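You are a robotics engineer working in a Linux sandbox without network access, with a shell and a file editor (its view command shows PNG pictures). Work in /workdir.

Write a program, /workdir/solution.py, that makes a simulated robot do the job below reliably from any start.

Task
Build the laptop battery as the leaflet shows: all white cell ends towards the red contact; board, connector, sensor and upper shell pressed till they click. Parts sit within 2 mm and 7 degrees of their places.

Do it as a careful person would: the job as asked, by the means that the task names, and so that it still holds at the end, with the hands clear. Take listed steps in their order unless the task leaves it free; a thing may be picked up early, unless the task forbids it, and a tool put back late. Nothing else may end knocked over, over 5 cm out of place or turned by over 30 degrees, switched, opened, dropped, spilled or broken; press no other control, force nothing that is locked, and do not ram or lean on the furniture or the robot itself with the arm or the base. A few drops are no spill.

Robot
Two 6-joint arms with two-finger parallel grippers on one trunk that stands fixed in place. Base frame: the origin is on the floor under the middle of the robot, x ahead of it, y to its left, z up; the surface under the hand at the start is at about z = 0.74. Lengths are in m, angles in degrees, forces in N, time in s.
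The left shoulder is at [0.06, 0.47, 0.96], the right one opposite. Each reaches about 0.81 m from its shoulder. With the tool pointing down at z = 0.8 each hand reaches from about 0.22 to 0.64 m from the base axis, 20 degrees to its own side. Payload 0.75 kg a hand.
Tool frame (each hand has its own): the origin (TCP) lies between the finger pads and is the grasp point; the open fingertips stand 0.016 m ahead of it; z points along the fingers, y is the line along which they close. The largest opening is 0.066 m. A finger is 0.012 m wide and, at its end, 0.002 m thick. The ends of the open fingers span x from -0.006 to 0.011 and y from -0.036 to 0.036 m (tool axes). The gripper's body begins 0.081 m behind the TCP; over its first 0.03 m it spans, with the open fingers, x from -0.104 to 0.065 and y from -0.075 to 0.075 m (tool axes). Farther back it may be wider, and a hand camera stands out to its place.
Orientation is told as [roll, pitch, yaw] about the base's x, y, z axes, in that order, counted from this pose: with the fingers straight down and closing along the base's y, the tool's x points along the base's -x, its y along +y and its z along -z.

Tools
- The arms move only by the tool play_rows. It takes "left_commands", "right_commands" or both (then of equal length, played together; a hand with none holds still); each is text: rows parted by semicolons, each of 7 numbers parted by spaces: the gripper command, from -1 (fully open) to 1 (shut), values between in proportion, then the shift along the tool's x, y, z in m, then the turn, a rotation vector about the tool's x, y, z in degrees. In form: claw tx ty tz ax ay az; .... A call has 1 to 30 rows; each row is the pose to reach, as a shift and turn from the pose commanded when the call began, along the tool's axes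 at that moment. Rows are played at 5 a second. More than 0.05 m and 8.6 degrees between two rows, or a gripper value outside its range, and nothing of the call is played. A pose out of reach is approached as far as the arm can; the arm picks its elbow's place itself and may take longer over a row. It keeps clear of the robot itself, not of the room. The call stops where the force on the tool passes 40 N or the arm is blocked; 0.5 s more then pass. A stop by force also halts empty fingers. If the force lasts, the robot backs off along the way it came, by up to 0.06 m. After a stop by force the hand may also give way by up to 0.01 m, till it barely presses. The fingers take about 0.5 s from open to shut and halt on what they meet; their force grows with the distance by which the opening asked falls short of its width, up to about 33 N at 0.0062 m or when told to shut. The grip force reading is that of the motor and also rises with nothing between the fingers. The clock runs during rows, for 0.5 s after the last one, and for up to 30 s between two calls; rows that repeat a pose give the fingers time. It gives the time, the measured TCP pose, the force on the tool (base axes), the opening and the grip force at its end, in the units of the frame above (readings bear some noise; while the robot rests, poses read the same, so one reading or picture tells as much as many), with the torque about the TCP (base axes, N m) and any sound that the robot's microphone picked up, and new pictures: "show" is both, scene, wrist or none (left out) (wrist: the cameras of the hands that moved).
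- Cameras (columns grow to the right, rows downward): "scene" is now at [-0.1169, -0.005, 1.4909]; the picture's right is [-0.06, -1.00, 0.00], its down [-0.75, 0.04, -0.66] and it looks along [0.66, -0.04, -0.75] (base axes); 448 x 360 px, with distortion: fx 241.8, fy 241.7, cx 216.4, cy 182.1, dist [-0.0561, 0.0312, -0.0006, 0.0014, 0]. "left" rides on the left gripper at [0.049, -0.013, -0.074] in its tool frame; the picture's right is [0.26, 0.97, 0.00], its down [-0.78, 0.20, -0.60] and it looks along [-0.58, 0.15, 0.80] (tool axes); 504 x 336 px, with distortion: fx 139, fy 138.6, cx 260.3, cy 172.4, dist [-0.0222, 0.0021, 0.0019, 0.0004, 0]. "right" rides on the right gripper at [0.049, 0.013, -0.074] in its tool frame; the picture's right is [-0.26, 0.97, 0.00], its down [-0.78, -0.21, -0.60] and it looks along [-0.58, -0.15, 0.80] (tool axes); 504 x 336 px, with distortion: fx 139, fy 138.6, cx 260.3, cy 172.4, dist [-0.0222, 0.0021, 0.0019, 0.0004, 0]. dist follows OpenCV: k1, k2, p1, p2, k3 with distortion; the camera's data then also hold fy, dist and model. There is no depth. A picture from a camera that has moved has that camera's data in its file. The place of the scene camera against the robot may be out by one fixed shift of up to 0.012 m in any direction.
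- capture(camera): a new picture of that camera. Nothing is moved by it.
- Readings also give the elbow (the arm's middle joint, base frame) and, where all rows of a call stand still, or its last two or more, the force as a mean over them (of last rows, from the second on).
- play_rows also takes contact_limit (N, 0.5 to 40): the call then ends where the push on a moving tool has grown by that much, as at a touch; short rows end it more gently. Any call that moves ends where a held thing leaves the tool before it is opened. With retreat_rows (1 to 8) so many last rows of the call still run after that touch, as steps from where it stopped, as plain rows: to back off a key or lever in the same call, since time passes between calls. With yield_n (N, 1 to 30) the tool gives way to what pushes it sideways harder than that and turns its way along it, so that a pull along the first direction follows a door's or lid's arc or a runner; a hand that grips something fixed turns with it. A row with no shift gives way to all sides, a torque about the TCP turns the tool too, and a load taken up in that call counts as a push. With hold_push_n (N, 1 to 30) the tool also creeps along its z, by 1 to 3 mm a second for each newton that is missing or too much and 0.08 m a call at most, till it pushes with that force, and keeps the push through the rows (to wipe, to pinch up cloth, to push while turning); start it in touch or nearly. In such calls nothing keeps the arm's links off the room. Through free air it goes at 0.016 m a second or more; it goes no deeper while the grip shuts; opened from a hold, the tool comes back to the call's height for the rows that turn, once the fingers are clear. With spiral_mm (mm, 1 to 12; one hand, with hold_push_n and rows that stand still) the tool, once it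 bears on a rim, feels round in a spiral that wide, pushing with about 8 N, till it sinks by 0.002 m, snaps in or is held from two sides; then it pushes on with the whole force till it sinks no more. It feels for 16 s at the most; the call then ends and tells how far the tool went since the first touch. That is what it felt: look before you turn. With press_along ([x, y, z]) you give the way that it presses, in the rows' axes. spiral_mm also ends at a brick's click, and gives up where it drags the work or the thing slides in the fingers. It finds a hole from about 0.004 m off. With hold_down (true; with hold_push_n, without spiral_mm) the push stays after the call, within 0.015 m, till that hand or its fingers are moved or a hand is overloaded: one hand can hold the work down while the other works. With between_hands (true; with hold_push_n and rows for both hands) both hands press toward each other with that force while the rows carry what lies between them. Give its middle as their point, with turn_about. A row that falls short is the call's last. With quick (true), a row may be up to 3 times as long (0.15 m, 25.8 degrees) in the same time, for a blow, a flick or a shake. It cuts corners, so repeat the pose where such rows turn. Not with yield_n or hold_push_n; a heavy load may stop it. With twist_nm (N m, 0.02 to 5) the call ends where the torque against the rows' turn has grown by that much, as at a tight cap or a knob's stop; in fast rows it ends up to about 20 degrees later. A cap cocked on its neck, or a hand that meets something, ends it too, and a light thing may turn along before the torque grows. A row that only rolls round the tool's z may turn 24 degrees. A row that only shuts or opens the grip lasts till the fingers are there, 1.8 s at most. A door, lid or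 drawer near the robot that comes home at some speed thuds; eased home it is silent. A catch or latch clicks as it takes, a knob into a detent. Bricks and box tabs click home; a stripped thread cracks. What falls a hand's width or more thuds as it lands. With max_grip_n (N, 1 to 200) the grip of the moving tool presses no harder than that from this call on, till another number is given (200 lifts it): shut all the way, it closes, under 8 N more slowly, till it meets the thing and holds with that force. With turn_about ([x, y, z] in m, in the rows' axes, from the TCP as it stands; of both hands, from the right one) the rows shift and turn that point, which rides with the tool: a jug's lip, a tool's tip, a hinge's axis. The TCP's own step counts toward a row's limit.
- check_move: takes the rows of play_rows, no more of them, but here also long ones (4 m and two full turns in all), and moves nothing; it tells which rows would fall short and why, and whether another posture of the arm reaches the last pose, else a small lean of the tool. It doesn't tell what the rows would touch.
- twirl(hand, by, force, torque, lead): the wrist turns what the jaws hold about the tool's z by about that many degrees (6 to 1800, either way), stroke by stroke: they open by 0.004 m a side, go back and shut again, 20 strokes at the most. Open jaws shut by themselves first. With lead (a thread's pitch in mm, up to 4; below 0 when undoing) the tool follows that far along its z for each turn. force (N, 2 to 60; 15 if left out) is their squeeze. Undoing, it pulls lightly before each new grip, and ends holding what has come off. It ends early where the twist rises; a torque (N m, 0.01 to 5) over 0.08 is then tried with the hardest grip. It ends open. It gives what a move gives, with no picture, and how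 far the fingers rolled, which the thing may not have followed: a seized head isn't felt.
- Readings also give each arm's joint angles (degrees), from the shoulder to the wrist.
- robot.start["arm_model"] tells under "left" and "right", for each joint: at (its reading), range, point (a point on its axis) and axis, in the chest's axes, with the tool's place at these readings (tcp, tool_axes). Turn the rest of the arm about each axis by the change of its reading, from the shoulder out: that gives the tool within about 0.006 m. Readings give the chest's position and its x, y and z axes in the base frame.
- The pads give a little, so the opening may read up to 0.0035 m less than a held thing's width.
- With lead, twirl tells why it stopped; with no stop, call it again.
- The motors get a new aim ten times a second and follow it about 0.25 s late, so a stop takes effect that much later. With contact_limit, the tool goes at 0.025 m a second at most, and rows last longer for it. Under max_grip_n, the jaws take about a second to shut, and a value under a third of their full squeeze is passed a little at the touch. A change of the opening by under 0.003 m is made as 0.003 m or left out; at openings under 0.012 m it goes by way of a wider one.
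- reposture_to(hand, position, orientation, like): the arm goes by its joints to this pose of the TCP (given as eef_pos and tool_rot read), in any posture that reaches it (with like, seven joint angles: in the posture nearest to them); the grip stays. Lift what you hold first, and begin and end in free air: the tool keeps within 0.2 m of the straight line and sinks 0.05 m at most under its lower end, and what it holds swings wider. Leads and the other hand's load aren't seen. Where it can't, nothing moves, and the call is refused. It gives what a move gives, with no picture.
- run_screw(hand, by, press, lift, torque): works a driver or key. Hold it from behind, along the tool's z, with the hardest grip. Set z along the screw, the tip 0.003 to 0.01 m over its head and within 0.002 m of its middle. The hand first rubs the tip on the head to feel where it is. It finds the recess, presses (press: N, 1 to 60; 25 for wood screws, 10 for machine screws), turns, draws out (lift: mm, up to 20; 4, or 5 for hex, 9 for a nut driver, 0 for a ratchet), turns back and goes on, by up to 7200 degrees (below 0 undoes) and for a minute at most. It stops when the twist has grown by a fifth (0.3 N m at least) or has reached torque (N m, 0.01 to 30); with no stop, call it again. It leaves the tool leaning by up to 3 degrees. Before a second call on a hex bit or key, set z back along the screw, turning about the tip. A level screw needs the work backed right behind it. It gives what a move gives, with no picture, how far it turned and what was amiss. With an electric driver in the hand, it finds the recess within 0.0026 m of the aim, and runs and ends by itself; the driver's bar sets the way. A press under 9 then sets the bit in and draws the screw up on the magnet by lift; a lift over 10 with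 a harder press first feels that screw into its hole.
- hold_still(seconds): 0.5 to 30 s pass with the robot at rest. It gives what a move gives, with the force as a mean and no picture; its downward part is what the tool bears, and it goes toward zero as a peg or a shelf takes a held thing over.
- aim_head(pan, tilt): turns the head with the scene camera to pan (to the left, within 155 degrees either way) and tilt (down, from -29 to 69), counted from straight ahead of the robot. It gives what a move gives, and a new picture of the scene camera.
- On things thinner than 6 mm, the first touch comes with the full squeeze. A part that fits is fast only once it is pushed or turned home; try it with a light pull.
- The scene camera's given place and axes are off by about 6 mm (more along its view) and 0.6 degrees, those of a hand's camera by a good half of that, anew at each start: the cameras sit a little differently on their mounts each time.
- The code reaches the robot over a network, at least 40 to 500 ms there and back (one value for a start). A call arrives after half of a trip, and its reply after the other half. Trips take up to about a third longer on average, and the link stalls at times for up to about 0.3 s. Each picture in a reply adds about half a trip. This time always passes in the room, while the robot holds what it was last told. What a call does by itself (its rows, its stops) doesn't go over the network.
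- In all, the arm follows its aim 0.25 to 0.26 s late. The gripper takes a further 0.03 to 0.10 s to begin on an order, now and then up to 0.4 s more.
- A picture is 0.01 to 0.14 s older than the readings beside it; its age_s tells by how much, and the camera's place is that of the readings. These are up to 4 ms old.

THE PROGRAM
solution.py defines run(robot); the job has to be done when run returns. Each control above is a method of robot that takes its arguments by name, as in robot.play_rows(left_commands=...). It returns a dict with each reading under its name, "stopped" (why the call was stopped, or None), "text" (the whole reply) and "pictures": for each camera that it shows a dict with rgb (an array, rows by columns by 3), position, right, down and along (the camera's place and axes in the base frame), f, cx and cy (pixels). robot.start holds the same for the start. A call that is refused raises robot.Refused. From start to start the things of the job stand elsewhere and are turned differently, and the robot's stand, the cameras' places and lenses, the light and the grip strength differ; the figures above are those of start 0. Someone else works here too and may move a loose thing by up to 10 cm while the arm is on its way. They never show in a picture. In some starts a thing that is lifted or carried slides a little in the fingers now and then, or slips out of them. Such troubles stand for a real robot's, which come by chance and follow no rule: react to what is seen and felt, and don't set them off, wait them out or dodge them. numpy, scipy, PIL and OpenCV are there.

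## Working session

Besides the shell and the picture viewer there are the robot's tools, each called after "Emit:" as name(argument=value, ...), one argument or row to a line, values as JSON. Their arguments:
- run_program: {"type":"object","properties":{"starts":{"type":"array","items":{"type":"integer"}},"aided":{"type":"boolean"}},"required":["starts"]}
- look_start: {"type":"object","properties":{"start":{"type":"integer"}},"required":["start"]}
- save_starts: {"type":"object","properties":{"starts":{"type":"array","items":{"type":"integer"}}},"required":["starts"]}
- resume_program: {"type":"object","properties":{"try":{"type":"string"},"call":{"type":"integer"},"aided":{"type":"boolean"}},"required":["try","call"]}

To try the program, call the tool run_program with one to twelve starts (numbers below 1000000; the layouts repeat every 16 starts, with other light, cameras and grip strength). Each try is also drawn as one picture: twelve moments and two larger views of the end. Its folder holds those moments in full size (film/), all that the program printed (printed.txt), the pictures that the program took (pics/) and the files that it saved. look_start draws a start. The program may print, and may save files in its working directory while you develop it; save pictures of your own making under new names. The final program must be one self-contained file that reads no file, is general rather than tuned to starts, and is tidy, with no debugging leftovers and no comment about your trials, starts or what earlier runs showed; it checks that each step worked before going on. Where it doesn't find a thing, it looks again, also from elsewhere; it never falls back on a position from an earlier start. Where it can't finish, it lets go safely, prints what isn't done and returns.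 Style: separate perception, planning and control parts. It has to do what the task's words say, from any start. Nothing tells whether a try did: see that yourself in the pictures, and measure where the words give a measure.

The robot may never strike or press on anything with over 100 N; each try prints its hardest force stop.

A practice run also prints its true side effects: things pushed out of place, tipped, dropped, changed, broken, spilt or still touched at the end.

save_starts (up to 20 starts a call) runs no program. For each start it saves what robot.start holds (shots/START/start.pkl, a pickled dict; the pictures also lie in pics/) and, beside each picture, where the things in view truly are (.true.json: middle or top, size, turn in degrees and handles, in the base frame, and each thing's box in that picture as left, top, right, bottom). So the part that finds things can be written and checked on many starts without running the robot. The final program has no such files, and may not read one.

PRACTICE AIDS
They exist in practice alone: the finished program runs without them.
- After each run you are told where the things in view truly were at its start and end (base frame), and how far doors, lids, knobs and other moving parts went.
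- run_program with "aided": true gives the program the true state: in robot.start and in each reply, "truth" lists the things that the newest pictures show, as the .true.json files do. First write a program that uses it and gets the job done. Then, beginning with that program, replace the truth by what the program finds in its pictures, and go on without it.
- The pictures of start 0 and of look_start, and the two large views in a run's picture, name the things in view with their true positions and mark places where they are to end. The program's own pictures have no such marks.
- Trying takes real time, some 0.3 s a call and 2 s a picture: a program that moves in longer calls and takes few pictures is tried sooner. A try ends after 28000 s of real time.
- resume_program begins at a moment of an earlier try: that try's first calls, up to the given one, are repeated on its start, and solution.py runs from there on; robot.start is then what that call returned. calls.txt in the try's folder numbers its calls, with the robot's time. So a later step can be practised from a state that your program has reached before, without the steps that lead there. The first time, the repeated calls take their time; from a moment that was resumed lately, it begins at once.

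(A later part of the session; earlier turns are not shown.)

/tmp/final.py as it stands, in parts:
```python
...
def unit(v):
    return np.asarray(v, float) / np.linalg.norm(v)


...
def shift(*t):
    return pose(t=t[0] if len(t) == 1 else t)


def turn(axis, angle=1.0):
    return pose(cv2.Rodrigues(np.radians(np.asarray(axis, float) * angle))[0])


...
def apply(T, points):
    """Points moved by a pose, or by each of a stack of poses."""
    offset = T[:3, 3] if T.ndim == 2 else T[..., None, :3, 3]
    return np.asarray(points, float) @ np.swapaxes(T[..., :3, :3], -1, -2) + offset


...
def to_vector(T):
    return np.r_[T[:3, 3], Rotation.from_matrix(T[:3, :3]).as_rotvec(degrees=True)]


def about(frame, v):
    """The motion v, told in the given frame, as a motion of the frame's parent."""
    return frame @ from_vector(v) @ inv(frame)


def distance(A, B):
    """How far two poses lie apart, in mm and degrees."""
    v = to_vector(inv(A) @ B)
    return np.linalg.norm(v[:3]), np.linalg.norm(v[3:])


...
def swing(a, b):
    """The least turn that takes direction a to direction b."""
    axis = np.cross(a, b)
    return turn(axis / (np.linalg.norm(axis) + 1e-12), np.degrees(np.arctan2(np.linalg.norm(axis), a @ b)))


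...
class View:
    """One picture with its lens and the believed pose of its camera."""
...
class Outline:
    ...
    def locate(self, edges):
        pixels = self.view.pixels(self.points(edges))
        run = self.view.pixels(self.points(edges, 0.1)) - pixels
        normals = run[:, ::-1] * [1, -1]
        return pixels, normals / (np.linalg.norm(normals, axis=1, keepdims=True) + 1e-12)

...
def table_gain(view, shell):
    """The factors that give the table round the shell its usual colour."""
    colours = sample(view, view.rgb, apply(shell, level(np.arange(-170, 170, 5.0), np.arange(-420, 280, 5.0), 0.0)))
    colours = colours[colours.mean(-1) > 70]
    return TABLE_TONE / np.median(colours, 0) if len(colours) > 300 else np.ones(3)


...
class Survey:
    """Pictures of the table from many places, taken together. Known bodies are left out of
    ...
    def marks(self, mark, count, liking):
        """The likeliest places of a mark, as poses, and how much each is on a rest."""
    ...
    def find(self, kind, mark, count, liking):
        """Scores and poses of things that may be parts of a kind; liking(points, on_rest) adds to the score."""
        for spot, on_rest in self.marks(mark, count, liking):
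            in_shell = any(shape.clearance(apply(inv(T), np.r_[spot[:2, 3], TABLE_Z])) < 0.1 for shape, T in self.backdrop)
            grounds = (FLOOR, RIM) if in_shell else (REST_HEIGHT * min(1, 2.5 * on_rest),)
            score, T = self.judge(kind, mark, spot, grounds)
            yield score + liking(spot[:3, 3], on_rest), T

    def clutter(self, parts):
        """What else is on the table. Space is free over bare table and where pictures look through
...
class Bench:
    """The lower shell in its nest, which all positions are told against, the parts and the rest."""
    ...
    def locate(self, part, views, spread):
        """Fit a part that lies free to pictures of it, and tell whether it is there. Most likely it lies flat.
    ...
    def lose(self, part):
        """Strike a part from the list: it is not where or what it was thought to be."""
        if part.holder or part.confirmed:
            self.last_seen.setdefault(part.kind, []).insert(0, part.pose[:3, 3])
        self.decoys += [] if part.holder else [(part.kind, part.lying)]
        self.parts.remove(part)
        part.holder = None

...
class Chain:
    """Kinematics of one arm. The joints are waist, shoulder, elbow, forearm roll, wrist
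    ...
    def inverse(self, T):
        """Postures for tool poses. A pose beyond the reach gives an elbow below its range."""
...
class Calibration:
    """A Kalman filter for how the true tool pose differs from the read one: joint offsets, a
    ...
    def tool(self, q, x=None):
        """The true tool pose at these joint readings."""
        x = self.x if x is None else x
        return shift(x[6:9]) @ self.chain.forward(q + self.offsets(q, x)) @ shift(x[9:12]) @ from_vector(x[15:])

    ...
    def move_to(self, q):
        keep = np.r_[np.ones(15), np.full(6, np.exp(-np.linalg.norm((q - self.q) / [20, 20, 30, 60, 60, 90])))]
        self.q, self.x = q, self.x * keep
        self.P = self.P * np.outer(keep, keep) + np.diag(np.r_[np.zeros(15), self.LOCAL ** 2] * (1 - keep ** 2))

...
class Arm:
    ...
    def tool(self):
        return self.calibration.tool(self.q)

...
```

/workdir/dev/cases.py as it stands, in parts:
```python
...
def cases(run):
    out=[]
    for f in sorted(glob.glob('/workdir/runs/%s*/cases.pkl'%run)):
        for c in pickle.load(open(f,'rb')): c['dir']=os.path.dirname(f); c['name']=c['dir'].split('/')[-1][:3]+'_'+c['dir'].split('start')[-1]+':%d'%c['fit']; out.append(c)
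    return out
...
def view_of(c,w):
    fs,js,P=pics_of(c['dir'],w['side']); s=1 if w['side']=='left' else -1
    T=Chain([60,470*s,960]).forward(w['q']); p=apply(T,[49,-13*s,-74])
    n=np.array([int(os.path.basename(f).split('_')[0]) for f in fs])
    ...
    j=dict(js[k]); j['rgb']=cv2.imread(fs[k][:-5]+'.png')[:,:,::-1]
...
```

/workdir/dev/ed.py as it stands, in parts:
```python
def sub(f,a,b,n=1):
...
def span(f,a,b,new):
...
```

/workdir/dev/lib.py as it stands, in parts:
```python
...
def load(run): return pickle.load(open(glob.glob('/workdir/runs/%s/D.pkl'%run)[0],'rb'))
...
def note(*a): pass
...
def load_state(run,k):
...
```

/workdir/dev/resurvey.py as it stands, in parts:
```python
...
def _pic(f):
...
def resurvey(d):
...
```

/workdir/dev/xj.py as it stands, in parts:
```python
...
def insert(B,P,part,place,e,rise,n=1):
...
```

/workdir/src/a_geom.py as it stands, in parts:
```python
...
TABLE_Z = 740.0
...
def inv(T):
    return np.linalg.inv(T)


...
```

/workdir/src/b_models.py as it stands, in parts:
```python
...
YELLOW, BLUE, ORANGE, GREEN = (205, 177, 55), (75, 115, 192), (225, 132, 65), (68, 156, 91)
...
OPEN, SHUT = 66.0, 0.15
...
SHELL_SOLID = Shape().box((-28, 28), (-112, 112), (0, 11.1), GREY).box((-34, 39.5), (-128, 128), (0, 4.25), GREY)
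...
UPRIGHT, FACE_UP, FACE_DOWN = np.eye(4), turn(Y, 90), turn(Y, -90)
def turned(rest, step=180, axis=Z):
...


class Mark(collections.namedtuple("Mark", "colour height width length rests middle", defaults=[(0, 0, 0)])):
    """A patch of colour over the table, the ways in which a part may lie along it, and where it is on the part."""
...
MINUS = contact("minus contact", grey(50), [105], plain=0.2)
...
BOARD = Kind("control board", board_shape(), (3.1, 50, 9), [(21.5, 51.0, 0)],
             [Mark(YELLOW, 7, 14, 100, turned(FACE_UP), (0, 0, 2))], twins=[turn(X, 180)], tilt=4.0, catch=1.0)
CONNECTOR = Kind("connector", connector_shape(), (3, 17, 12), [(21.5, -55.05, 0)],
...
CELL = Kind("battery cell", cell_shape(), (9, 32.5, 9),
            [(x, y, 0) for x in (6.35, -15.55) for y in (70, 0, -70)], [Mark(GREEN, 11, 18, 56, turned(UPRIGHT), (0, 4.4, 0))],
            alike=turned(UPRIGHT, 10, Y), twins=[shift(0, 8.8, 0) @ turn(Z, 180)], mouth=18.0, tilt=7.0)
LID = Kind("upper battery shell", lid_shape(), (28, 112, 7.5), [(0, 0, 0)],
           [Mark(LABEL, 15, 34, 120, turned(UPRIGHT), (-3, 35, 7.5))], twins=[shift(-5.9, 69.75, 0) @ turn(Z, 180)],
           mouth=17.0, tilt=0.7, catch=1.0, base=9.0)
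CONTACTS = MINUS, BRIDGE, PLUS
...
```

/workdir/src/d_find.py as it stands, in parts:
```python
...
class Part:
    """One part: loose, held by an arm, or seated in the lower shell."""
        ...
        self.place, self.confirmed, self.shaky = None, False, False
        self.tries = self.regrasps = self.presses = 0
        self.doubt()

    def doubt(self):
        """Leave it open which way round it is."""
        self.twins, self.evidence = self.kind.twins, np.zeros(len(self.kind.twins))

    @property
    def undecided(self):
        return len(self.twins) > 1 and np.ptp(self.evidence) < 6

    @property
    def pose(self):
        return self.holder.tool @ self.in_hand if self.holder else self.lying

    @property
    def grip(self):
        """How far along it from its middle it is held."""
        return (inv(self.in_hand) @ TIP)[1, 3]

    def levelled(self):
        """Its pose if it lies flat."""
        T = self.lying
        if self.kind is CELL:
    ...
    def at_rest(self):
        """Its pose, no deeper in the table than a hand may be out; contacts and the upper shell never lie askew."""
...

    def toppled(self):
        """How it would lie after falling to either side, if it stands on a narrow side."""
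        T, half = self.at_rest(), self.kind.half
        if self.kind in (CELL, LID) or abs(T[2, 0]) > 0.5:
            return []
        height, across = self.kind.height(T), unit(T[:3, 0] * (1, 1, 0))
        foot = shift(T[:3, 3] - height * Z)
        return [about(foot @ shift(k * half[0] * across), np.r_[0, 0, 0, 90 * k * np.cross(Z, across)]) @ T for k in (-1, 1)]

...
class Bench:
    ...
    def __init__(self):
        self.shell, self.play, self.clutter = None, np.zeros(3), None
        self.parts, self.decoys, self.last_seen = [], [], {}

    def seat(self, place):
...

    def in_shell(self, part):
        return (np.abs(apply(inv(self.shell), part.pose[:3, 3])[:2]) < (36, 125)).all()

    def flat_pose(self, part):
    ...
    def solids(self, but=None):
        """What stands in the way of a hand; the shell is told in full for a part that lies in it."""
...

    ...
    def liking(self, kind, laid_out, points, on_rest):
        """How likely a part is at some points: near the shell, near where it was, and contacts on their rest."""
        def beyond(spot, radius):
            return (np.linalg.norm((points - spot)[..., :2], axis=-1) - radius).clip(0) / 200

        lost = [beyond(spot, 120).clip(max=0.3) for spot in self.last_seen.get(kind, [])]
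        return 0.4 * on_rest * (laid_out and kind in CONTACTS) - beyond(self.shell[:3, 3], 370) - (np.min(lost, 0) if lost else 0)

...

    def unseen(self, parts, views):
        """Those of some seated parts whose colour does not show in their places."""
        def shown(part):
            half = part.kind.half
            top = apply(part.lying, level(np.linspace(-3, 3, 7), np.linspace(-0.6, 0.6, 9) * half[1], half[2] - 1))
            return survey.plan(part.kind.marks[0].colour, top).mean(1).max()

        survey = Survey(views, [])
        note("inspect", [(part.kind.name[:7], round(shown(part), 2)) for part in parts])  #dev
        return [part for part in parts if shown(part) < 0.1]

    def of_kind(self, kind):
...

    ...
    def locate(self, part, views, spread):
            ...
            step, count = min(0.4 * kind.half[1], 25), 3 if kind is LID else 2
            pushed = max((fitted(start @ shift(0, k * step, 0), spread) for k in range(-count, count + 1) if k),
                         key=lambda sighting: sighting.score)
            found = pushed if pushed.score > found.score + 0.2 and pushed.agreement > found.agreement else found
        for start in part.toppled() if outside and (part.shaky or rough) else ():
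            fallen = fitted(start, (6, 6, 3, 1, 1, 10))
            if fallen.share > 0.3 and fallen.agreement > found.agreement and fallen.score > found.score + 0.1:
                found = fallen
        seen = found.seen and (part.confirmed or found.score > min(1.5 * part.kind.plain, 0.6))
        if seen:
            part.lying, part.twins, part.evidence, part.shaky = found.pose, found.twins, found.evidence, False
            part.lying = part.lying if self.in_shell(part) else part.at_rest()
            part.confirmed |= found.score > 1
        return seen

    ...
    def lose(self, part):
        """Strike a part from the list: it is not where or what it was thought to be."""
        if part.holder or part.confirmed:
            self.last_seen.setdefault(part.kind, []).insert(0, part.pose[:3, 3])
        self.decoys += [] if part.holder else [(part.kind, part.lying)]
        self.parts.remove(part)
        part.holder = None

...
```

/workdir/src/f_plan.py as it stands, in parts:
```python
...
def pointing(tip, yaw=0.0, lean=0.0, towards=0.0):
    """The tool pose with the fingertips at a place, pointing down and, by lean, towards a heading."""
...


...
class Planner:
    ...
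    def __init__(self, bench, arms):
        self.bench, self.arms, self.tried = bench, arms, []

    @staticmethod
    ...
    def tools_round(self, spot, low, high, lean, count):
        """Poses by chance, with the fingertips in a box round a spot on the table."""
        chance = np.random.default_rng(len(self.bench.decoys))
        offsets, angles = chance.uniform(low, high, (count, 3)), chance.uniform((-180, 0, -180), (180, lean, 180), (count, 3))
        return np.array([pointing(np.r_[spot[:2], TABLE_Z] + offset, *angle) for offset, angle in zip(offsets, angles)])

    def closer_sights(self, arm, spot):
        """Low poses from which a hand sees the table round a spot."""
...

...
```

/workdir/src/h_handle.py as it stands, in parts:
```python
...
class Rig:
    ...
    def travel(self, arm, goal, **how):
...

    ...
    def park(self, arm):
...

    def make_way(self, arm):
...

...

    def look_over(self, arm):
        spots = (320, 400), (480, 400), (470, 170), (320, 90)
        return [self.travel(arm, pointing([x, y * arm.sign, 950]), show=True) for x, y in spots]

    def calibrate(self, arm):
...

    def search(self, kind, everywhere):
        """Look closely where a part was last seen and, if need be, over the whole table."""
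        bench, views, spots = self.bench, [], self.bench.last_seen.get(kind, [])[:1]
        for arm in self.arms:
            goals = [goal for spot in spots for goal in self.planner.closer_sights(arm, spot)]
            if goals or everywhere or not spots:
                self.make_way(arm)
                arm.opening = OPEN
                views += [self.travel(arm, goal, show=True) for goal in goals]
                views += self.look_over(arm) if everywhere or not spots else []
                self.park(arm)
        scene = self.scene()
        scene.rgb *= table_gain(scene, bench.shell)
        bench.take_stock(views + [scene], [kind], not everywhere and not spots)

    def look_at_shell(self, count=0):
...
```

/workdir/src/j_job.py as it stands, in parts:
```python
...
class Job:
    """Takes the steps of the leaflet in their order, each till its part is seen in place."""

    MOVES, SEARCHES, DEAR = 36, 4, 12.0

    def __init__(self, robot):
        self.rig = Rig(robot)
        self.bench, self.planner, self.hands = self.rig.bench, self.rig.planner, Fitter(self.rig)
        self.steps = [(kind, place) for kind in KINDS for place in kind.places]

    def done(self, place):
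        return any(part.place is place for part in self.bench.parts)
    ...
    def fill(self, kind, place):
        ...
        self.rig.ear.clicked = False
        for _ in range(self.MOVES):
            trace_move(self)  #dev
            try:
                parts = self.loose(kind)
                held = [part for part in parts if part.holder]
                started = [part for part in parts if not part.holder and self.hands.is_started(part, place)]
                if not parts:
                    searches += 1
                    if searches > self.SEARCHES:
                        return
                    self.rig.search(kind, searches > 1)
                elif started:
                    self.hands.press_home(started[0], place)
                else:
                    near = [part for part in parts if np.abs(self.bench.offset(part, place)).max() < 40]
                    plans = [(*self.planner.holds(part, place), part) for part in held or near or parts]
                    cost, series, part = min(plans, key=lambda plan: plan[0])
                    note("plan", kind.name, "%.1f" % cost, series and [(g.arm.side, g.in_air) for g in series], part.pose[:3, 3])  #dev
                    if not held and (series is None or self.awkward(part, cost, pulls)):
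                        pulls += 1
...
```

```bash
cd /workdir && python3 - <<'E'
import sys; sys.path.insert(0,'dev')
from ed import *
sub('b_models.py','''             [Mark(YELLOW, 7, 14, 100, turned(FACE_UP), (0, 0, 2))], twins=[turn(X, 180)], tilt=4.0, catch=1.0)''',
'''             [Mark(YELLOW, 7, 14, 100, turned(FACE_UP), (0, 0, 2)), Mark(YELLOW, 15, 6, 100, [UPRIGHT])],
             twins=[turn(X, 180)], tilt=4.0, catch=1.0)''')
sub('d_find.py','''        """How it would lie after falling to either side, if it stands on a narrow side."""
        T, half = self.at_rest(), self.kind.half
        if self.kind in (CELL, LID) or abs(T[2, 0]) > 0.5:
            return []
        height, across = self.kind.height(T), unit(T[:3, 0] * (1, 1, 0))
''','''        """How it would lie after falling to either side, if it stands on a narrow side; or how
        it would stand after tipping up on one, if it lies on its face."""
        T, half = self.at_rest(), self.kind.half
        if self.kind in (CELL, LID):
            return []
        if abs(T[2, 0]) > 0.5:
            rise = half[2] - self.kind.height(T)
            return [about(shift(T[:3, 3]), np.r_[rise * Z, to_vector(swing(T[:3, 2], Z))[3:]]) @ T]
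        height, across = self.kind.height(T), unit(T[:3, 0] * (1, 1, 0))
''')
sub('d_find.py','''        self.parts, self.decoys, self.last_seen = [], [], {}
''','''        self.parts, self.decoys, self.last_seen, self.handled = [], [], {}, set()
''')
sub('d_find.py','''    def in_shell(self, part):
        return (np.abs(apply(inv(self.shell), part.pose[:3, 3])[:2]) < (36, 125)).all()
''','''    def over_shell(self, points):
        return (np.abs(apply(inv(self.shell), points)[..., :2]) < (36, 125)).all(-1)

    def in_shell(self, part):
        return self.over_shell(part.pose[:3, 3])
''')
span('d_find.py','''        """How likely a part is at some points''','''    def unseen(self''','''        """How likely a part is at some points: near the shell, but in it only if it has been in a hand;
        near where it was; and contacts on their rest."""
        def beyond(spot, radius):
            return (np.linalg.norm((points - spot)[..., :2], axis=-1) - radius).clip(0) / 200

        lost = [beyond(spot, 120).clip(max=0.3) for spot in self.last_seen.get(kind, [])]
        return (0.4 * on_rest * (laid_out and kind in CONTACTS) - 0.6 * self.over_shell(points) * (kind not in self.handled)
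                - beyond(self.shell[:3, 3], 370) - (np.min(lost, 0) if lost else 0))

    def candidates(self, survey, kind, laid_out):
        """Scores and poses for the missing parts of a kind, the best first. What has been mistaken for one counts less."""
        missing, liking = len(kind.places) - len(self.of_kind(kind)), functools.partial(self.liking, kind, laid_out)
        found = [(score - 0.2 * sum(k is kind and distance(T, D)[0] < 15 for k, D in self.decoys), T)
                 for mark in kind.marks[:1 if laid_out else 2] if missing
                 for score, T in survey.find(kind, mark, missing + 5, liking)]
        return sorted(found, key=lambda one: -one[0])

    def take_stock(self, views, kinds, laid_out):
        """Find the parts that are missing in the list, as they are laid out or as they may have fallen.
        The contacts are laid out close together."""
        listed = [(part.kind.shape, part.pose) for part in self.parts]
        if laid_out:
            survey = Survey(views, listed + [(SHELL_SOLID, self.shell)])
        else:
            survey = Survey(views, [], listed + self.fixture) if LID in kinds else Survey(views, listed, self.fixture)
        found = {kind: self.candidates(survey, kind, laid_out) for kind in kinds}
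        if found.keys() >= {*CONTACTS}:
            hub = np.median([T[:3, 3] for kind in CONTACTS for _, T in found[kind][:len(kind.places)]], 0)
            for kind in CONTACTS:
                found[kind].sort(key=lambda one: 0.5 * (np.linalg.norm(one[1][:3, 3] - hub) > 95) - one[0])
        for kind in kinds:
            note("found", kind.name, [(round(s, 2), *T[:3, 3].round()) for s, T in found[kind][:len(kind.places) + 4]])  #dev
            for score, T in found[kind]:
                taken = [one for one in self.parts if one.kind is kind or one.confirmed and {kind, one.kind} < {*CONTACTS}]
                if (score > 0.1 and len(self.of_kind(kind)) < len(kind.places)
                        and all(distance(T, one.pose)[0] > 14 for one in taken)):
                    self.parts.append(Part(kind, T))
                    self.parts[-1].confirmed, self.parts[-1].shaky = score > 0.75, not laid_out
        self.clutter = self.clutter or survey.clutter(self.solids())

''')
sub('d_find.py','''        seen = found.seen and (part.confirmed or found.score > min(1.5 * part.kind.plain, 0.6))
''','''        seen = found.seen and (part.confirmed or found.score > min(1.5 * part.kind.plain, 0.6))
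        seen = seen or outside and part.tries < 2 and found.glaring
''')
sub('d_find.py','''    @property
    def score(self):
        return self.share + 2 * self.agreement
''','''    @property
    def glaring(self):
        """The dark contact is shiny: on its rest it may show by its edges alone."""
        return self.kind is MINUS and self.pose[2, 3] > TABLE_Z + 11 and self.agreement > 0.18 and self.share > -0.8

    @property
    def score(self):
        return self.share + 2 * self.agreement
''')
sub('d_find.py','''        self.decoys += [] if part.holder''','''        if part.width:
            self.handled.add(part.kind)
        self.decoys += [] if part.holder''')
sub('f_plan.py','''        self.bench, self.arms, self.tried = bench, arms, []
''','''        self.bench, self.arms, self.tried, self.chance = bench, arms, [], np.random.default_rng(0)
''')
sub('f_plan.py','''        chance = np.random.default_rng(len(self.bench.decoys))
        offsets, angles = chance.uniform(low, high, (count, 3)), chance.uniform((-180, 0, -180), (180, lean, 180), (count, 3))
''','''        offsets = self.chance.uniform(low, high, (count, 3))
        angles = self.chance.uniform((-180, 0, -180), (180, lean, 180), (count, 3))
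''')
sub('h_handle.py','''    def look_over(self, arm):
        spots = (320, 400), (480, 400), (470, 170), (320, 90)
        return [self.travel(arm, pointing([x, y * arm.sign, 950]), show=True) for x, y in spots]
''','''    def look_over(self, arm, count=0):
        """Pictures of one half of the table from high up, each time from other places."""
        spots, back, yaw = ((320, 400), (480, 400), (470, 170), (320, 90)), 35 * (count % 2), (0, 35, -35)[count % 3]
        return [self.travel(arm, pointing([x - back, y * arm.sign, 950], yaw), show=True) for x, y in spots]
''')
sub('h_handle.py','''    def search(self, kind, everywhere):
        """Look closely where a part was last seen and, if need be, over the whole table."""
        bench, views, spots = self.bench, [], self.bench.last_seen.get(kind, [])[:1]
        for arm in self.arms:
            goals = [goal for spot in spots for goal in self.planner.closer_sights(arm, spot)]
            if goals or everywhere or not spots:
                self.make_way(arm)
                arm.opening = OPEN
                views += [self.travel(arm, goal, show=True) for goal in goals]
                views += self.look_over(arm) if everywhere or not spots else []
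                self.park(arm)
        scene = self.scene()
        scene.rgb *= table_gain(scene, bench.shell)
        bench.take_stock(views + [scene], [kind], not everywhere and not spots)
''','''    def search(self, kind, count):
        """Look closely where a part was last seen and, if that is not known or has not helped, over the whole table."""
        bench, views, spots = self.bench, [], self.bench.last_seen.get(kind, [])[:1]
        everywhere = count > 0 or not spots
        for arm in self.arms:
            goals = [goal for spot in spots for goal in self.planner.closer_sights(arm, spot)]
            if goals or everywhere:
                self.make_way(arm)
                arm.opening = OPEN
                views += [self.travel(arm, goal, show=True) for goal in goals]
                views += self.look_over(arm, count) if everywhere else []
                self.park(arm)
        scene = self.scene()
        scene.rgb *= table_gain(scene, bench.shell)
        bench.take_stock(views + [scene], [kind], count % 2 == 0 and not spots)
''')
sub('j_job.py','''                    searches += 1
                    if searches > self.SEARCHES:
                        return
                    self.rig.search(kind, searches > 1)
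''','''                    if searches == self.SEARCHES:
                        return
                    searches += 1
                    self.rig.search(kind, searches - 1)
''')
sub('j_job.py','MOVES, SEARCHES, DEAR = 36, 4, 12.0','MOVES, SEARCHES, DEAR = 40, 7, 12.0')
E
tail -30 dev/lib.py; ls runs/028_start175/pics | grep json | tail -60 | tr '\n' ' '; tail -55 runs/028_start175/calls.txt | cut -c1-100
```

```text
    T=shift(np.array(t['centre'])*1000); n=t['name']
    if 'contact' in n: return T@turn(Z,t['yaw'])
    if n in('control board','connector','heat sensor'): return T@turn(Z,t['yaw']+270)@turn(Y,t['tilt'])
    return T@turn(Z,t['yaw']+90)@turn(X,0)
def truth_parts(s):
    names={k.name:k for k in KINDS}; seen={}
    for f in sorted(glob.glob('/workdir/shots/%d/pics/*.true.json'%(s%16))):
        for t in json.load(open(f))['things']:
            if t['name'] in names: seen[tuple(t['centre'])]=(names[t['name']],truth_pose(t))
    return list(seen.values())

SHELL_AT=lambda s:np.array([448+50*(s%16 in(9,10,11)),[-40,60,-90,60,160,10,110,10,-40,-40,60,60,-40,-40,110,60][s%16],740.])
class FakeArm:
    def __init__(s,side):
        s.side,s.sign=side,1 if side=='left' else -1; s.chain=Chain([60,470*s.sign,960]); s.calibration=Calibration(s.chain); s.opening=66; s.mishaps=[]
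        s.q=s.calibration.posture(pointing([300,380*s.sign,1010],-30*s.sign))
    def solids(s): return []
    tool=property(lambda s:s.calibration.tool(s.q))
def describe(T):
    return 'lean %.0f'%np.degrees(np.arccos(-T[2,2]))
def load_state(run,k):
    S=pickle.load(open(glob.glob('/workdir/runs/%s*/st/%d.pkl'%(run,k))[0],'rb')); B=Bench(); B.shell,B.play=S['shell'],S['play']
    B.clutter=Clutter.__new__(Clutter); B.clutter.__dict__.update(S['clutter'])
    for d in S['parts']:
        p=Part(KINDS[d['kind']],d['lying']); p.__dict__.update(d,kind=p.kind); p.place=None if d['place'] is None else p.kind.places[d['place']]; B.parts.append(p)
    arms=[FakeArm('left'),FakeArm('right')]
    arms[1].other,arms[0].other=arms
    for a,d in zip(arms,S['arms']): a.calibration.x,a.calibration.P,a.calibration.q=d['cal']; a.mount=d['mount']
    return B,arms,Planner(B,arms)
def trace_case(*a): pass
179_left.json 189_left.json 194_left.json 202_right.json 207_right.json 212_right.json 214_right.json 215_right.json 225_right.json 229_right.json 237_right.json 241_right.json 248_right.json 251_right.json 252_right.json 258_right.json 263_right.json 271_right.json 275_right.json 291_right.json 295_right.json 296_right.json 297_right.json 299_scene.json 300_left.json 301_left.json 302_left.json 303_left.json 305_right.json 306_right.json 307_right.json 308_right.json 309_right.json 310_right.json 312_right.json 314_scene.json 315_left.json 316_left.json 317_left.json 318_left.json 320_right.json 321_right.json 322_right.json 323_right.json 324_right.json 325_right.json 327_right.json 329_scene.json 330_left.json 331_left.json 332_left.json 333_left.json 335_right.json 336_right.json 337_right.json 338_right.json 339_right.json 340_right.json 341_right.json 344_scene.json 245 595.3 s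 play_rows
246 596.6 s play_rows
247 597.9 s play_rows
248 599.3 s play_rows
249 600.8 s play_rows
250 602.3 s play_rows
251 605.1 s play_rows
252 607.4 s play_rows
253 609.8 s play_rows
254 612.4 s play_rows
255 617.4 s play_rows
256 620.8 s play_rows
257 621.2 s capture
258 625.8 s play_rows
259 628.3 s play_rows
260 631.2 s play_rows
261 633.7 s play_rows
262 636.8 s play_rows
263 640.0 s play_rows
264 642.7 s play_rows
265 647.7 s play_rows
266 650.9 s play_rows
267 653.5 s play_rows
268 656.4 s play_rows
269 658.9 s play_rows
270 661.9 s play_rows
271 662.3 s capture
272 667.9 s play_rows
273 670.4 s play_rows
274 673.4 s play_rows
275 675.8 s play_rows
276 678.9 s play_rows
277 682.1 s play_rows
278 684.9 s play_rows
279 689.8 s play_rows
280 693.1 s play_rows
281 695.5 s play_rows
282 698.4 s play_rows
283 701.0 s play_rows
284 704.1 s play_rows
285 704.5 s capture
286 710.4 s play_rows
287 712.9 s play_rows
288 715.8 s play_rows
289 718.3 s play_rows
290 721.3 s play_rows
291 724.5 s play_rows
292 727.2 s play_rows
293 732.0 s play_rows
294 735.3 s play_rows
295 737.8 s play_rows
296 740.8 s play_rows
297 743.3 s play_rows
298 746.4 s play_rows
299 746.7 s capture
```

```bash
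cd /workdir && cat >> dev/lib.py <<'E'
def trace_tag(): return ''
E
cat > dev/t_175.py <<'E'
from resurvey import *
from resurvey import _pic
from cases import cases, view_of
import lib
lib.note=lambda *a:print(*a)
def views_of(d,S,names):
    out=[]
    for n in names:
        side=n.split('_')[1]; f='%s/pics/%s.json'%(d,n)
        if side=='scene':
            v=View(_pic(f)); v.rgb*=table_gain(v,S['shell']); out.append(v); continue
        sign=1 if side=='left' else -1; A=S['arms'][side=='right']
        chain=Chain([60,470*sign,960]); cal=Calibration(chain); cal.x,cal.P,cal.q=A['cal']
        m=pickle.load(open('/workdir/dev/mount0.pkl','rb'))[side]
        v=View(_pic(f),A['gain']); v.q=chain.inverse(v.told@inv(m)); v.gap=66; v.side=side
        cal.move_to(v.q); v.tool=cal.tool(v.q); v.pose=v.tool@A['mount']; out.append(v)
    return out
d='/workdir/runs/028_start175'; S=pickle.load(open(d+'/st/4.pkl','rb'))
B,arms,P=load_state('028_start175',4)
board=B.of_kind(BOARD)[0]
c=[c for c in cases('028_start175') if c['fit']==114][0]
board.lying=c['start']; board.shaky=True; board.twins=board.twins[:1]; board.evidence=board.evidence[:1]
print(B.locate(board,[view_of(c,w) for w in c['views']],np.array([6,6,4,5,5,7.])),board.lying, c['true']['at'])
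B.lose(board)
for names in ('295_right 296_right 297_right 299_scene','300_left 301_left 302_left 303_left 305_right 306_right 307_right 308_right 309_right 310_right 312_right 314_scene'):
    B.take_stock(views_of(d,S,names.split()),[BOARD],False); print([p.lying for p in B.of_kind(BOARD)])
    for p in B.of_kind(BOARD): B.parts.remove(p)
for run in '028_start181','028_start210','028_start176','026_start163','023_start132':
    S,views,sc,truth=resurvey('/workdir/runs/'+run); B=Bench(); B.shell=S['shell']; print(run)
    B.take_stock(views+[sc],CONTACTS,True)
    print([(p.kind.name[:5],round(min(np.linalg.norm((t-p.lying)[:2,3]) for k,t in truth if k is p.kind))) for p in B.parts])
E
dev/py dev/t_175.py 2>&1 | sed 's/np.float64//g' | cut -c1-250
```

```text
True [[  -0.98   -0.21   -0.02  476.9 ]
 [   0.21   -0.98    0.   -271.  ]
 [  -0.02   -0.      1.    751.71]
 [   0.      0.      0.      1.  ]] [ 476. -271.  749.]
found control board [((0.78), (475.0), (-272.0), (749.0)), ((-0.28), (405.0), (-360.0), (749.0)), ((-0.53), (410.0), (-363.0), (743.0)), ((-0.66), (470.0), (-355.0), (749.0)), ((-0.83), (451.0), (-344.0), (743.0))]
[array([[  -0.98,   -0.21,    0.  ,  475.  ],
       [   0.21,   -0.98,    0.  , -272.5 ],
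       [   0.  ,    0.  ,    1.  ,  749.  ],
       [   0.  ,    0.  ,    0.  ,    1.  ]])]
found control board [((0.58), (475.0), (-270.0), (749.0)), ((-0.13), (410.0), (-362.0), (749.0)), ((-0.5), (462.0), (-358.0), (749.0)), ((-0.7), (412.0), (-366.0), (743.0)), ((-0.9), (408.0), (-352.0), (749.0))]
[array([[  -0.98,   -0.21,    0.  ,  475.  ],
       [   0.21,   -0.98,    0.  , -270.  ],
       [   0.  ,    0.  ,    1.  ,  749.  ],
       [   0.  ,    0.  ,    0.  ,    1.  ]])]
028_start181
found minus contact [((0.85), (375.0), (-185.0), (755.0)), ((0.55), (520.0), (62.0), (749.0)), ((0.51), (552.0), (328.0), (749.0)), ((0.36), (532.0), (8.0), (749.0)), ((0.36), (525.0), (35.0), (749.0))]
found bridge contact [((1.24), (375.0), (-232.0), (753.0)), ((1.11), (442.0), (-185.0), (755.0)), ((0.09), (422.0), (-192.0), (755.0)), ((0.09), (472.0), (192.0), (755.0)), ((0.06), (495.0), (185.0), (755.0)), ((-0.0), (448.0), (160.0), (751.0))]
found plus contact [((1.2), (440.0), (-232.0), (755.0)), ((0.12), (420.0), (-222.0), (755.0)), ((0.57), (452.0), (-362.0), (749.0)), ((0.05), (458.0), (-242.0), (755.0)), ((-0.18), (460.0), (-222.0), (755.0))]
[('minus', 3), ('bridg', 2), ('bridg', 2), ('plus ', 3)]
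028_start210
found minus contact [((1.38), (335.0), (-300.0), (755.0)), ((0.47), (508.0), (-165.0), (749.0)), ((0.28), (542.0), (220.0), (749.0)), ((0.07), (555.0), (-128.0), (749.0)), ((0.07), (512.0), (238.0), (749.0))]
found bridge contact [((1.29), (400.0), (-298.0), (755.0)), ((1.24), (335.0), (-348.0), (755.0)), ((0.12), (358.0), (-338.0), (755.0)), ((0.02), (422.0), (-288.0), (755.0)), ((0.02), (422.0), (-308.0), (755.0)), ((-0.39), (378.0), (-308.0), (755.0))]
found plus contact [((0.82), (400.0), (-345.0), (755.0)), ((0.74), (445.0), (-460.0), (749.0)), ((0.58), (442.0), (-412.0), (749.0)), ((-0.02), (418.0), (-335.0), (755.0)), ((-0.27), (380.0), (-355.0), (755.0))]
[('minus', 2), ('bridg', 1), ('bridg', 0), ('plus ', 1)]
028_start176
found minus contact [((1.23), (345.0), (-232.0), (754.0)), ((0.29), (605.0), (288.0), (749.0)), ((0.06), (582.0), (282.0), (749.0)), ((0.06), (522.0), (275.0), (749.0)), ((-0.8), (578.0), (140.0), (762.0))]
found bridge contact [((1.3), (410.0), (-235.0), (755.0)), ((0.78), (342.0), (-282.0), (751.0)), ((0.32), (435.0), (-245.0), (755.0)), ((-0.01), (388.0), (-225.0), (755.0)), ((-0.23), (388.0), (-245.0), (755.0)), ((0.17), (425.0), (210.0), (753.0))]
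found plus contact [((0.96), (412.0), (-282.0), (755.0)), ((0.62), (430.0), (-408.0), (749.0)), ((0.09), (430.0), (-292.0), (755.0)), ((0.03), (390.0), (-272.0), (755.0)), ((0.49), (432.0), (-358.0), (749.0))]
[('minus', 1), ('bridg', 2), ('bridg', 3), ('plus ', 3)]
026_start163
found minus contact [((1.18), (372.0), (-135.0), (754.0)), ((0.47), (538.0), (382.0), (749.0)), ((0.22), (535.0), (15.0), (749.0)), ((0.04), (548.0), (165.0), (749.0)), ((-0.51), (585.0), (2.0), (749.0))]
found bridge contact [((0.91), (438.0), (-128.0), (755.0)), ((0.32), (378.0), (-182.0), (751.0)), ((-0.16), (420.0), (-120.0), (755.0)), ((-0.2), (460.0), (-115.0), (755.0)), ((-0.35), (462.0), (-135.0), (755.0)), ((-0.0), (568.0), (82.0), (749.0))]
found plus contact [((1.03), (442.0), (-175.0), (754.0)), ((-0.1), (425.0), (-168.0), (755.0)), ((-0.14), (460.0), (-162.0), (755.0)), ((-0.16), (465.0), (-182.0), (755.0)), ((0.18), (445.0), (-255.0), (749.0))]
[('minus', 0), ('bridg', 1), ('bridg', 1), ('plus ', 0)]
023_start132
found minus contact [((1.04), (388.0), (-45.0), (753.0)), ((0.33), (545.0), (480.0), (749.0)), ((-0.17), (445.0), (-50.0), (753.0)), ((0.31), (340.0), (58.0), (749.0)), ((0.26), (628.0), (488.0), (749.0))]
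found bridge contact [((1.11), (455.0), (-42.0), (751.0)), ((0.13), (392.0), (-90.0), (750.0)), ((0.43), (798.0), (162.0), (749.0)), ((0.42), (798.0), (130.0), (749.0)), ((0.36), (795.0), (185.0), (749.0)), ((0.07), (798.0), (80.0), (749.0))]
found plus contact [((0.89), (458.0), (-90.0), (751.0)), ((0.36), (445.0), (-202.0), (749.0)), ((-0.22), (478.0), (-100.0), (755.0)), ((-0.39), (472.0), (-80.0), (755.0)), ((0.1), (450.0), (-148.0), (749.0))]
[('minus', 1), ('bridg', 2), ('bridg', 4), ('plus ', 2)]
```

```bash
cd /workdir && for f in runs/028_*/log.txt; do echo "== $f"; grep -v "fit \|truth" $f | awk '/=== STEP/{s=$5} /pop|MEND|STOPPED|TROUBLE|CAME|SHORT|ANCHOR| pull /{print "  s"s" "$0}' | cut -c1-170; done | grep -v "start175\|start181" | awk '/^==/{p=1} p' | head -120
```

```text
== runs/028_start174/log.txt
  s6 [322 657] pull right [650.3 -105.2 757.9] [0.6 0.2 -0.8] [-62.7 6.6 -0.0]
  s6 [324 668] pull right [653.5 -95.4 756.6] [0.6 0.2 -0.8] [-38.3 -11.5 -0.0]
  s4 [241 581] TROUBLE the fingers have not got the control board
  s4 [251 602] TROUBLE the control board is not where it was seen
== runs/028_start176/log.txt
  s5 [232 485] SHORT ["left hand out of reach, approached as far as the arm can: row 11 (row 11: the arm would meet the robot's body; short by 0.009 m and 0.0 degrees)"]
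  s12 [569 1089] TROUBLE the fingers do not get to the battery cell
  s12 [571 1092] pull left [660.9 92.1 767.6] [0.7 -0.2 -0.7] [-87.7 7.4 -0.0]
  s12 [593 1132] TROUBLE the battery cell is not where it was seen
== runs/028_start177/log.txt
  s12 [633 1095] TROUBLE the fingers do not get to the battery cell
  s0 [43 157] TROUBLE the fingers have not got the minus contact
  s0 [56 183] TROUBLE the fingers have not got the minus contact
  s0 [68 207] TROUBLE the fingers have not got the minus contact
  s0 [70 210] TROUBLE the minus contact cannot be picked up
  s0 [86 264] TROUBLE the minus contact is out of reach
  s0 [110 351] TROUBLE the minus contact is not where it was seen
  s0 [144 456] TROUBLE the fingers have not got the minus contact
  s0 [154 477] TROUBLE the fingers have not got the minus contact
  s0 [168 504] TROUBLE the fingers have not got the minus contact
  s0 [170 508] TROUBLE the minus contact cannot be picked up
  s0 [206 610] TROUBLE the minus contact is not where it was seen
== runs/028_start182/log.txt
== runs/028_start183/log.txt
  s13 [630 1173] pull right [633.7 -113.6 765.0] [0.5 0.1 -0.8] [-63.0 0.0 -0.0]
== runs/028_start185/log.txt
  s2 [142 311] CAME ALONG 0 0
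  s13 [600 1108] pull right [699.6 -159.1 763.1] [0.7 0.2 -0.7] [-86.1 -18.3 -0.0]
== runs/028_start195/log.txt
  s0 [75 232] STOPPED stopped in row 1 (left hand): the held thing left the tool; the commanded pose is now the measured one
  s0 [75 232] TROUBLE the left arm was stopped
  s4 [255 636] pull right [652.8 -164.6 757.8] [0.4 0.2 -0.9] [-25.9 -2.7 -0.0]
  s4 [262 648] pull right [655.7 -147.2 757.7] [0.5 0.1 -0.8] [-26.0 -1.2 -0.0]
  s12 [670 1498] STOPPED stopped in row 5 (left hand): the held thing left the tool; the commanded pose is now the measured one
  s12 [670 1498] TROUBLE the left arm was stopped
== runs/028_start202/log.txt
  s5 [299 705] STOPPED stopped in row 2 (left hand): the force on the tool passed its limit at 40 N (the readings are from after the stop); the commanded pose is now the 
  s5 [299 705] TROUBLE the left arm was stopped
  s13 [564 1274] pull left [659.7 156.4 765.8] [0.5 0.0 -0.8] [-40.0 0.0 -0.0]
== runs/028_start210/log.txt
== runs/028_start219/log.txt
  s12 [594 1171] TROUBLE the fingers have not got the battery cell
  s12 [609 1191] TROUBLE the left hand has touched something
  s12 [611 1194] pull left [744.2 353.4 770.6] [0.5 0.0 -0.8] [-87.1 -12.9 -0.0]
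  s12 [618 1212] pull left [755.9 316.8 769.9] [0.6 0.0 -0.8] [-83.3 -10.6 -0.0]
```

```bash
cd /workdir && sed -n '/STEP 12/,/STEP 13/p' runs/028_start176/log.txt | grep -v "fit .* shell\|pins\|window" | cut -c1-190 | head -90
```

```text
[555 1067] === STEP 12 battery cell cpu 152
[555 1067] plan battery cell 11.0 (left,False) [644.1 83.2 749.0]
[557 1072] creep [1.0 0.7 0.8]
[558 1073] creep [1.0 0.3 -0.7]
[559 1074] creep [0.1 -0.6 1.7]
[560 1075] creep [0.1 2.3 1.3]
[561 1076] creep [0.7 0.9 0.6]
[562 1077] creep [0.2 0.6 0.9]
[563 1078]  fit 256 lying battery cell agr 0.33 len 258 [7.9 -7.3 -3.0 -1.4 -0.0 7.1] share 0.92 [0.0 -144.0]
[563 1078]    truth lying err [3.0 -3.1 -3.0] tool [-0.8 1.6 5.0] start off 6.5 tilt 0 
[563 1078]  fit 257 lying battery cell agr 0.32 len 263 [7.1 -5.7 -1.7 -0.6 0.1 7.7] share 0.92 [0.0 -125.0]
[563 1078]    truth lying err [2.2 -1.5 -1.7] tool [0.0 1.3 2.9] start off 6.5 tilt 0 
[563 1078]  fit 258 lying battery cell agr 0.32 len 261 [12.8 19.1 -2.2 -0.8 0.1 7.4] share 0.92 [0.0 -126.7]
[563 1078]    truth lying err [2.5 -2.1 -2.2] tool [-0.3 1.4 3.7] start off 23.6 tilt 0 
[563 1078]  fit 259 lying battery cell agr 0.32 len 262 [10.0 6.7 -1.9 -0.7 0.1 7.6] share 0.92 [0.0 -126.0]
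[563 1078]    truth lying err [2.3 -1.8 -1.9] tool [-0.1 1.3 3.2] start off 11.4 tilt 0 
[563 1078]  fit 260 lying battery cell agr 0.31 len 263 [4.3 -18.0 -1.4 -0.4 0.0 7.8] share 0.92 [0.0 -136.9]
[563 1078]    truth lying err [2.1 -1.1 -1.4] tool [0.2 1.2 2.4] start off 17.1 tilt 0 
[563 1078]  fit 261 lying battery cell agr 0.30 len 266 [1.2 -29.9 -0.8 -0.2 -0.0 8.0] share 0.92 [0.0 -127.0]
[563 1078]    truth lying err [1.7 -0.2 -0.8] tool [0.7 1.1 1.4] start off 29.6 tilt 0 
[564 1082]  fit 262 lying battery cell agr 0.32 len 585 [0.4 -1.2 -1.2 -0.7 0.0 -0.7] share 0.76 [0.0 -237.6]
[564 1082]    truth lying err [2.6 -2.7 -2.5] tool [-1.1 1.2 4.2] start off 2.9 tilt 0 
[564 1082]  fit 263 lying battery cell agr 0.32 len 587 [0.3 -1.0 -2.2 -1.1 0.1 -0.5] share 0.76 [0.0 -241.7]
[564 1082]    truth lying err [2.5 -2.4 -2.2] tool [-0.9 1.1 3.8] start off 2.6 tilt 0 
[569 1089] at the grasp left [-3.0 0.3 -4.5]
[569 1089] TROUBLE the fingers do not get to the battery cell
[571 1092] plan battery cell inf None [651.5 76.6 747.7]
[571 1092] pull left [660.9 92.1 767.6] [0.7 -0.2 -0.7] [-87.7 7.4 -0.0]
[573 1100]  fit 264 lying battery cell agr 0.37 len 258 [0.2 1.6 -0.7 -0.5 0.2 -1.5] share 0.82 [0.0]
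[573 1100]    truth lying err [0.7 -0.8 -2.0] tool [1.1 0.2 1.9] start off 2.8 tilt 0 
[573 1100]  fit 265 lying battery cell agr 0.37 len 259 [-0.1 1.8 -1.6 -0.6 0.1 -0.5] share 0.82 [0.0]
[573 1100]    truth lying err [0.3 -0.6 -1.6] tool [1.0 0.3 1.4] start off 2.5 tilt 0 
[573 1100]  fit 266 lying battery cell agr 0.13 len 299 [-5.4 14.9 1.0 0.2 -0.0 -6.9] share 0.14 [0.0]
[573 1100]    truth lying err [-7.1 -13.4 1.0] tool [11.6 -9.3 -3.3] start off 28.4 tilt 0 UNSEEN
[573 1100]  fit 267 lying battery cell agr 0.37 len 258 [1.0 14.7 -1.6 -0.6 0.1 -0.5] share 0.82 [0.0]
[573 1100]    truth lying err [0.4 -0.6 -1.6] tool [1.0 0.3 1.4] start off 15.4 tilt 0 
[573 1100]  fit 268 lying battery cell agr 0.37 len 258 [-1.2 -11.1 -1.6 -0.6 0.1 -0.4] share 0.82 [0.0]
[573 1100]    truth lying err [0.3 -0.6 -1.6] tool [1.0 0.3 1.4] start off 10.7 tilt 0 
[573 1100]  fit 269 lying battery cell agr 0.14 len 245 [-1.9 -12.1 -1.1 0.1 0.0 0.5] share 0.29 [0.0]
[573 1100]    truth lying err [0.7 11.4 -1.1] tool [-6.4 9.5 -0.9] start off 23.6 tilt 0 
[574 1102] creep [1.1 -1.3 0.2]
[575 1103] creep [0.5 -1.4 1.7]
[576 1104] creep [0.6 -1.5 0.7]
[582 1115] pulled [-0.8 1.8 -2.3]
[586 1120]  fit 270 lying battery cell agr 0.10 len 311 [-9.6 -2.8 -7.9 5.3 9.6 -24.5] share 0.24 [0.0]
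[586 1120]    truth lying err [1.8 -2.7 -7.9] tool [4.5 1.6 7.0] start off 11.4 tilt 45 
[586 1120]  fit 271 lying battery cell agr 0.09 len 345 [0.7 -17.4 0.2 -0.1 -0.4 21.2] share -0.13 [0.0]
[586 1120]    truth lying err [12.1 -17.3 0.2] tool [1.9 -17.2 12.0] start off 11.4 tilt 45 UNSEEN
[586 1120]  fit 272 lying battery cell agr 0.08 len 342 [-20.6 -4.2 -0.5 -0.2 -0.6 21.5] share -0.09 [0.0]
[586 1120]    truth lying err [13.0 -17.5 -0.5] tool [1.8 -17.3 13.1] start off 36.2 tilt 45 UNSEEN
[586 1120]  fit 273 lying battery cell agr 0.09 len 344 [-10.2 -10.8 -0.1 -0.2 -0.6 21.3] share -0.10 [0.0]
[586 1120]    truth lying err [12.4 -17.3 -0.1] tool [1.9 -17.2 12.4] start off 23.5 tilt 45 UNSEEN
[586 1120]  fit 274 lying battery cell agr 0.06 len 320 [3.2 -8.3 0.7 -0.3 -0.3 -22.9] share -0.18 [0.0]
[586 1120]    truth lying err [3.5 -1.4 0.7] tool [-1.8 -2.5 2.3] start off 6.9 tilt 45 UNSEEN
[586 1120]  fit 275 lying battery cell agr 0.07 len 366 [-3.0 18.3 -0.0 -0.4 -0.6 1.3] share -0.61 [0.0]
[586 1120]    truth lying err [-13.8 31.9 -0.0] tool [-9.1 29.4 -16.2] start off 17.4 tilt 45 UNSEEN
[586 1120] plan battery cell 3.4 (left,False) [575.8 79.3 747.7]
[588 1127] creep [0.7 -1.7 0.6]
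[589 1128] creep [-1.2 -3.2 0.2]
[590 1129] creep [-0.4 -2.4 1.2]
[591 1130] creep [-0.4 -2.7 -0.0]
[592 1131] creep [-1.1 -0.3 -1.3]
[593 1132]  fit 276 lying battery cell agr 0.12 len 231 [6.8 1.6 -2.0 1.1 2.4 -17.8] share -0.11 [0.0]
[593 1132]    truth lying err [8.6 -1.0 -3.3] tool [4.7 -6.2 5.0] start off 3.5 tilt 45 UNSEEN
[593 1132]  fit 277 lying battery cell agr 0.10 len 230 [7.8 0.2 0.7 0.1 0.1 -18.0] share -0.40 [0.0]
[593 1132]    truth lying err [9.5 -2.4 0.7] tool [7.1 -6.7 1.3] start off 3.2 tilt 45 UNSEEN
[593 1132]  fit 278 lying battery cell agr 0.06 len 224 [-5.4 12.3 0.1 0.0 0.0 -12.6] share -1.01 [0.0]
[593 1132]    truth lying err [10.9 -11.9 0.1] tool [15.7 -2.7 3.0] start off 29.2 tilt 45 UNSEEN
[593 1132]  fit 279 lying battery cell agr 0.07 len 239 [2.4 -1.6 0.4 -0.1 -0.0 -6.8] share -0.73 [0.0]
[593 1132]    truth lying err [11.4 -15.0 0.4] tool [18.6 -1.4 3.0] start off 16.2 tilt 45 UNSEEN
[593 1132]  fit 280 lying battery cell agr 0.06 len 210 [5.9 -3.8 0.3 -0.1 -0.1 -37.1] share 0.75 [0.0]
[593 1132]    truth lying err [0.4 4.3 0.3] tool [-3.4 -2.7 -0.6] start off 9.8 tilt 45 
[593 1132]  fit 281 lying battery cell agr 0.11 len 186 [16.3 2.9 -0.1 0.0 0.0 -18.0] share -0.14 [0.0]
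[593 1132]    truth lying err [3.5 21.8 -0.1] tool [-16.5 -14.6 -1.0] start off 22.8 tilt 45 UNSEEN
[593 1132] TROUBLE the battery cell is not where it was seen
[604 1165] found battery cell (0.96,572,86,749) (-0.14,795,21,749) (-0.58,591,65,749) (-0.6,591,110,749) (-0.62,554,65,749)
[604 1165] plan battery cell 3.3 (left,False) [572.5 85.6 749.0]
[605 1172]  fit 282 lying battery cell agr 0.27 len 262 [2.4 -5.0 -2.2 -1.0 0.9 -3.0] share 0.91 [0.0 -163.0]
[605 1172]    truth lying err [0.9 -1.4 -2.2] tool [-0.5 0.5 2.7] start off 3.9 tilt 45 
[605 1172]  fit 283 lying battery cell agr 0.26 len 265 [2.1 -4.0 -1.0 -0.1 0.1 -2.8] share 0.91 [0.0 -159.5]
[605 1172]    truth lying err [0.6 -0.4 -1.0] tool [-0.0 0.4 1.2] start off 3.9 tilt 45 
[605 1172]  fit 284 lying battery cell agr 0.26 len 263 [2.2 21.7 -1.4 -0.4 0.1 -2.8] share 0.91 [0.0 -128.0]
[605 1172]    truth lying err [0.7 -0.7 -1.4] tool [-0.2 0.4 1.6] start off 22.5 tilt 45 
[605 1172]  fit 285 lying battery cell agr 0.26 len 263 [2.1 8.8 -1.2 -0.3 0.1 -2.8] share 0.91 [0.0 -125.8]
[605 1172]    truth lying err [0.6 -0.6 -1.2] tool [-0.1 0.4 1.4] start off 9.5 tilt 45 
[605 1172]  fit 286 lying battery cell agr 0.26 len 266 [2.0 -16.8 -0.9 -0.0 0.0 -2.7] share 0.92 [0.0 -160.6]
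[605 1172]    truth lying err [0.5 -0.2 -0.9] tool [0.1 0.3 0.9] start off 16.7 tilt 45 
[605 1172]  fit 287 lying battery cell agr 0.13 len 323 [2.3 -11.6 0.4 -0.2 0.0 -1.6] share 0.19 [-26.2 0.0]
[605 1172]    truth lying err [1.1 26.8 0.3] tool [25.2 1.0 -9.2] start off 29.6 tilt 45 
[606 1176]  fit 288 lying battery cell agr 0.26 len 579 [0.1 -1.2 -0.7 -0.8 0.3 -0.5] share 0.87 [0.0]
```

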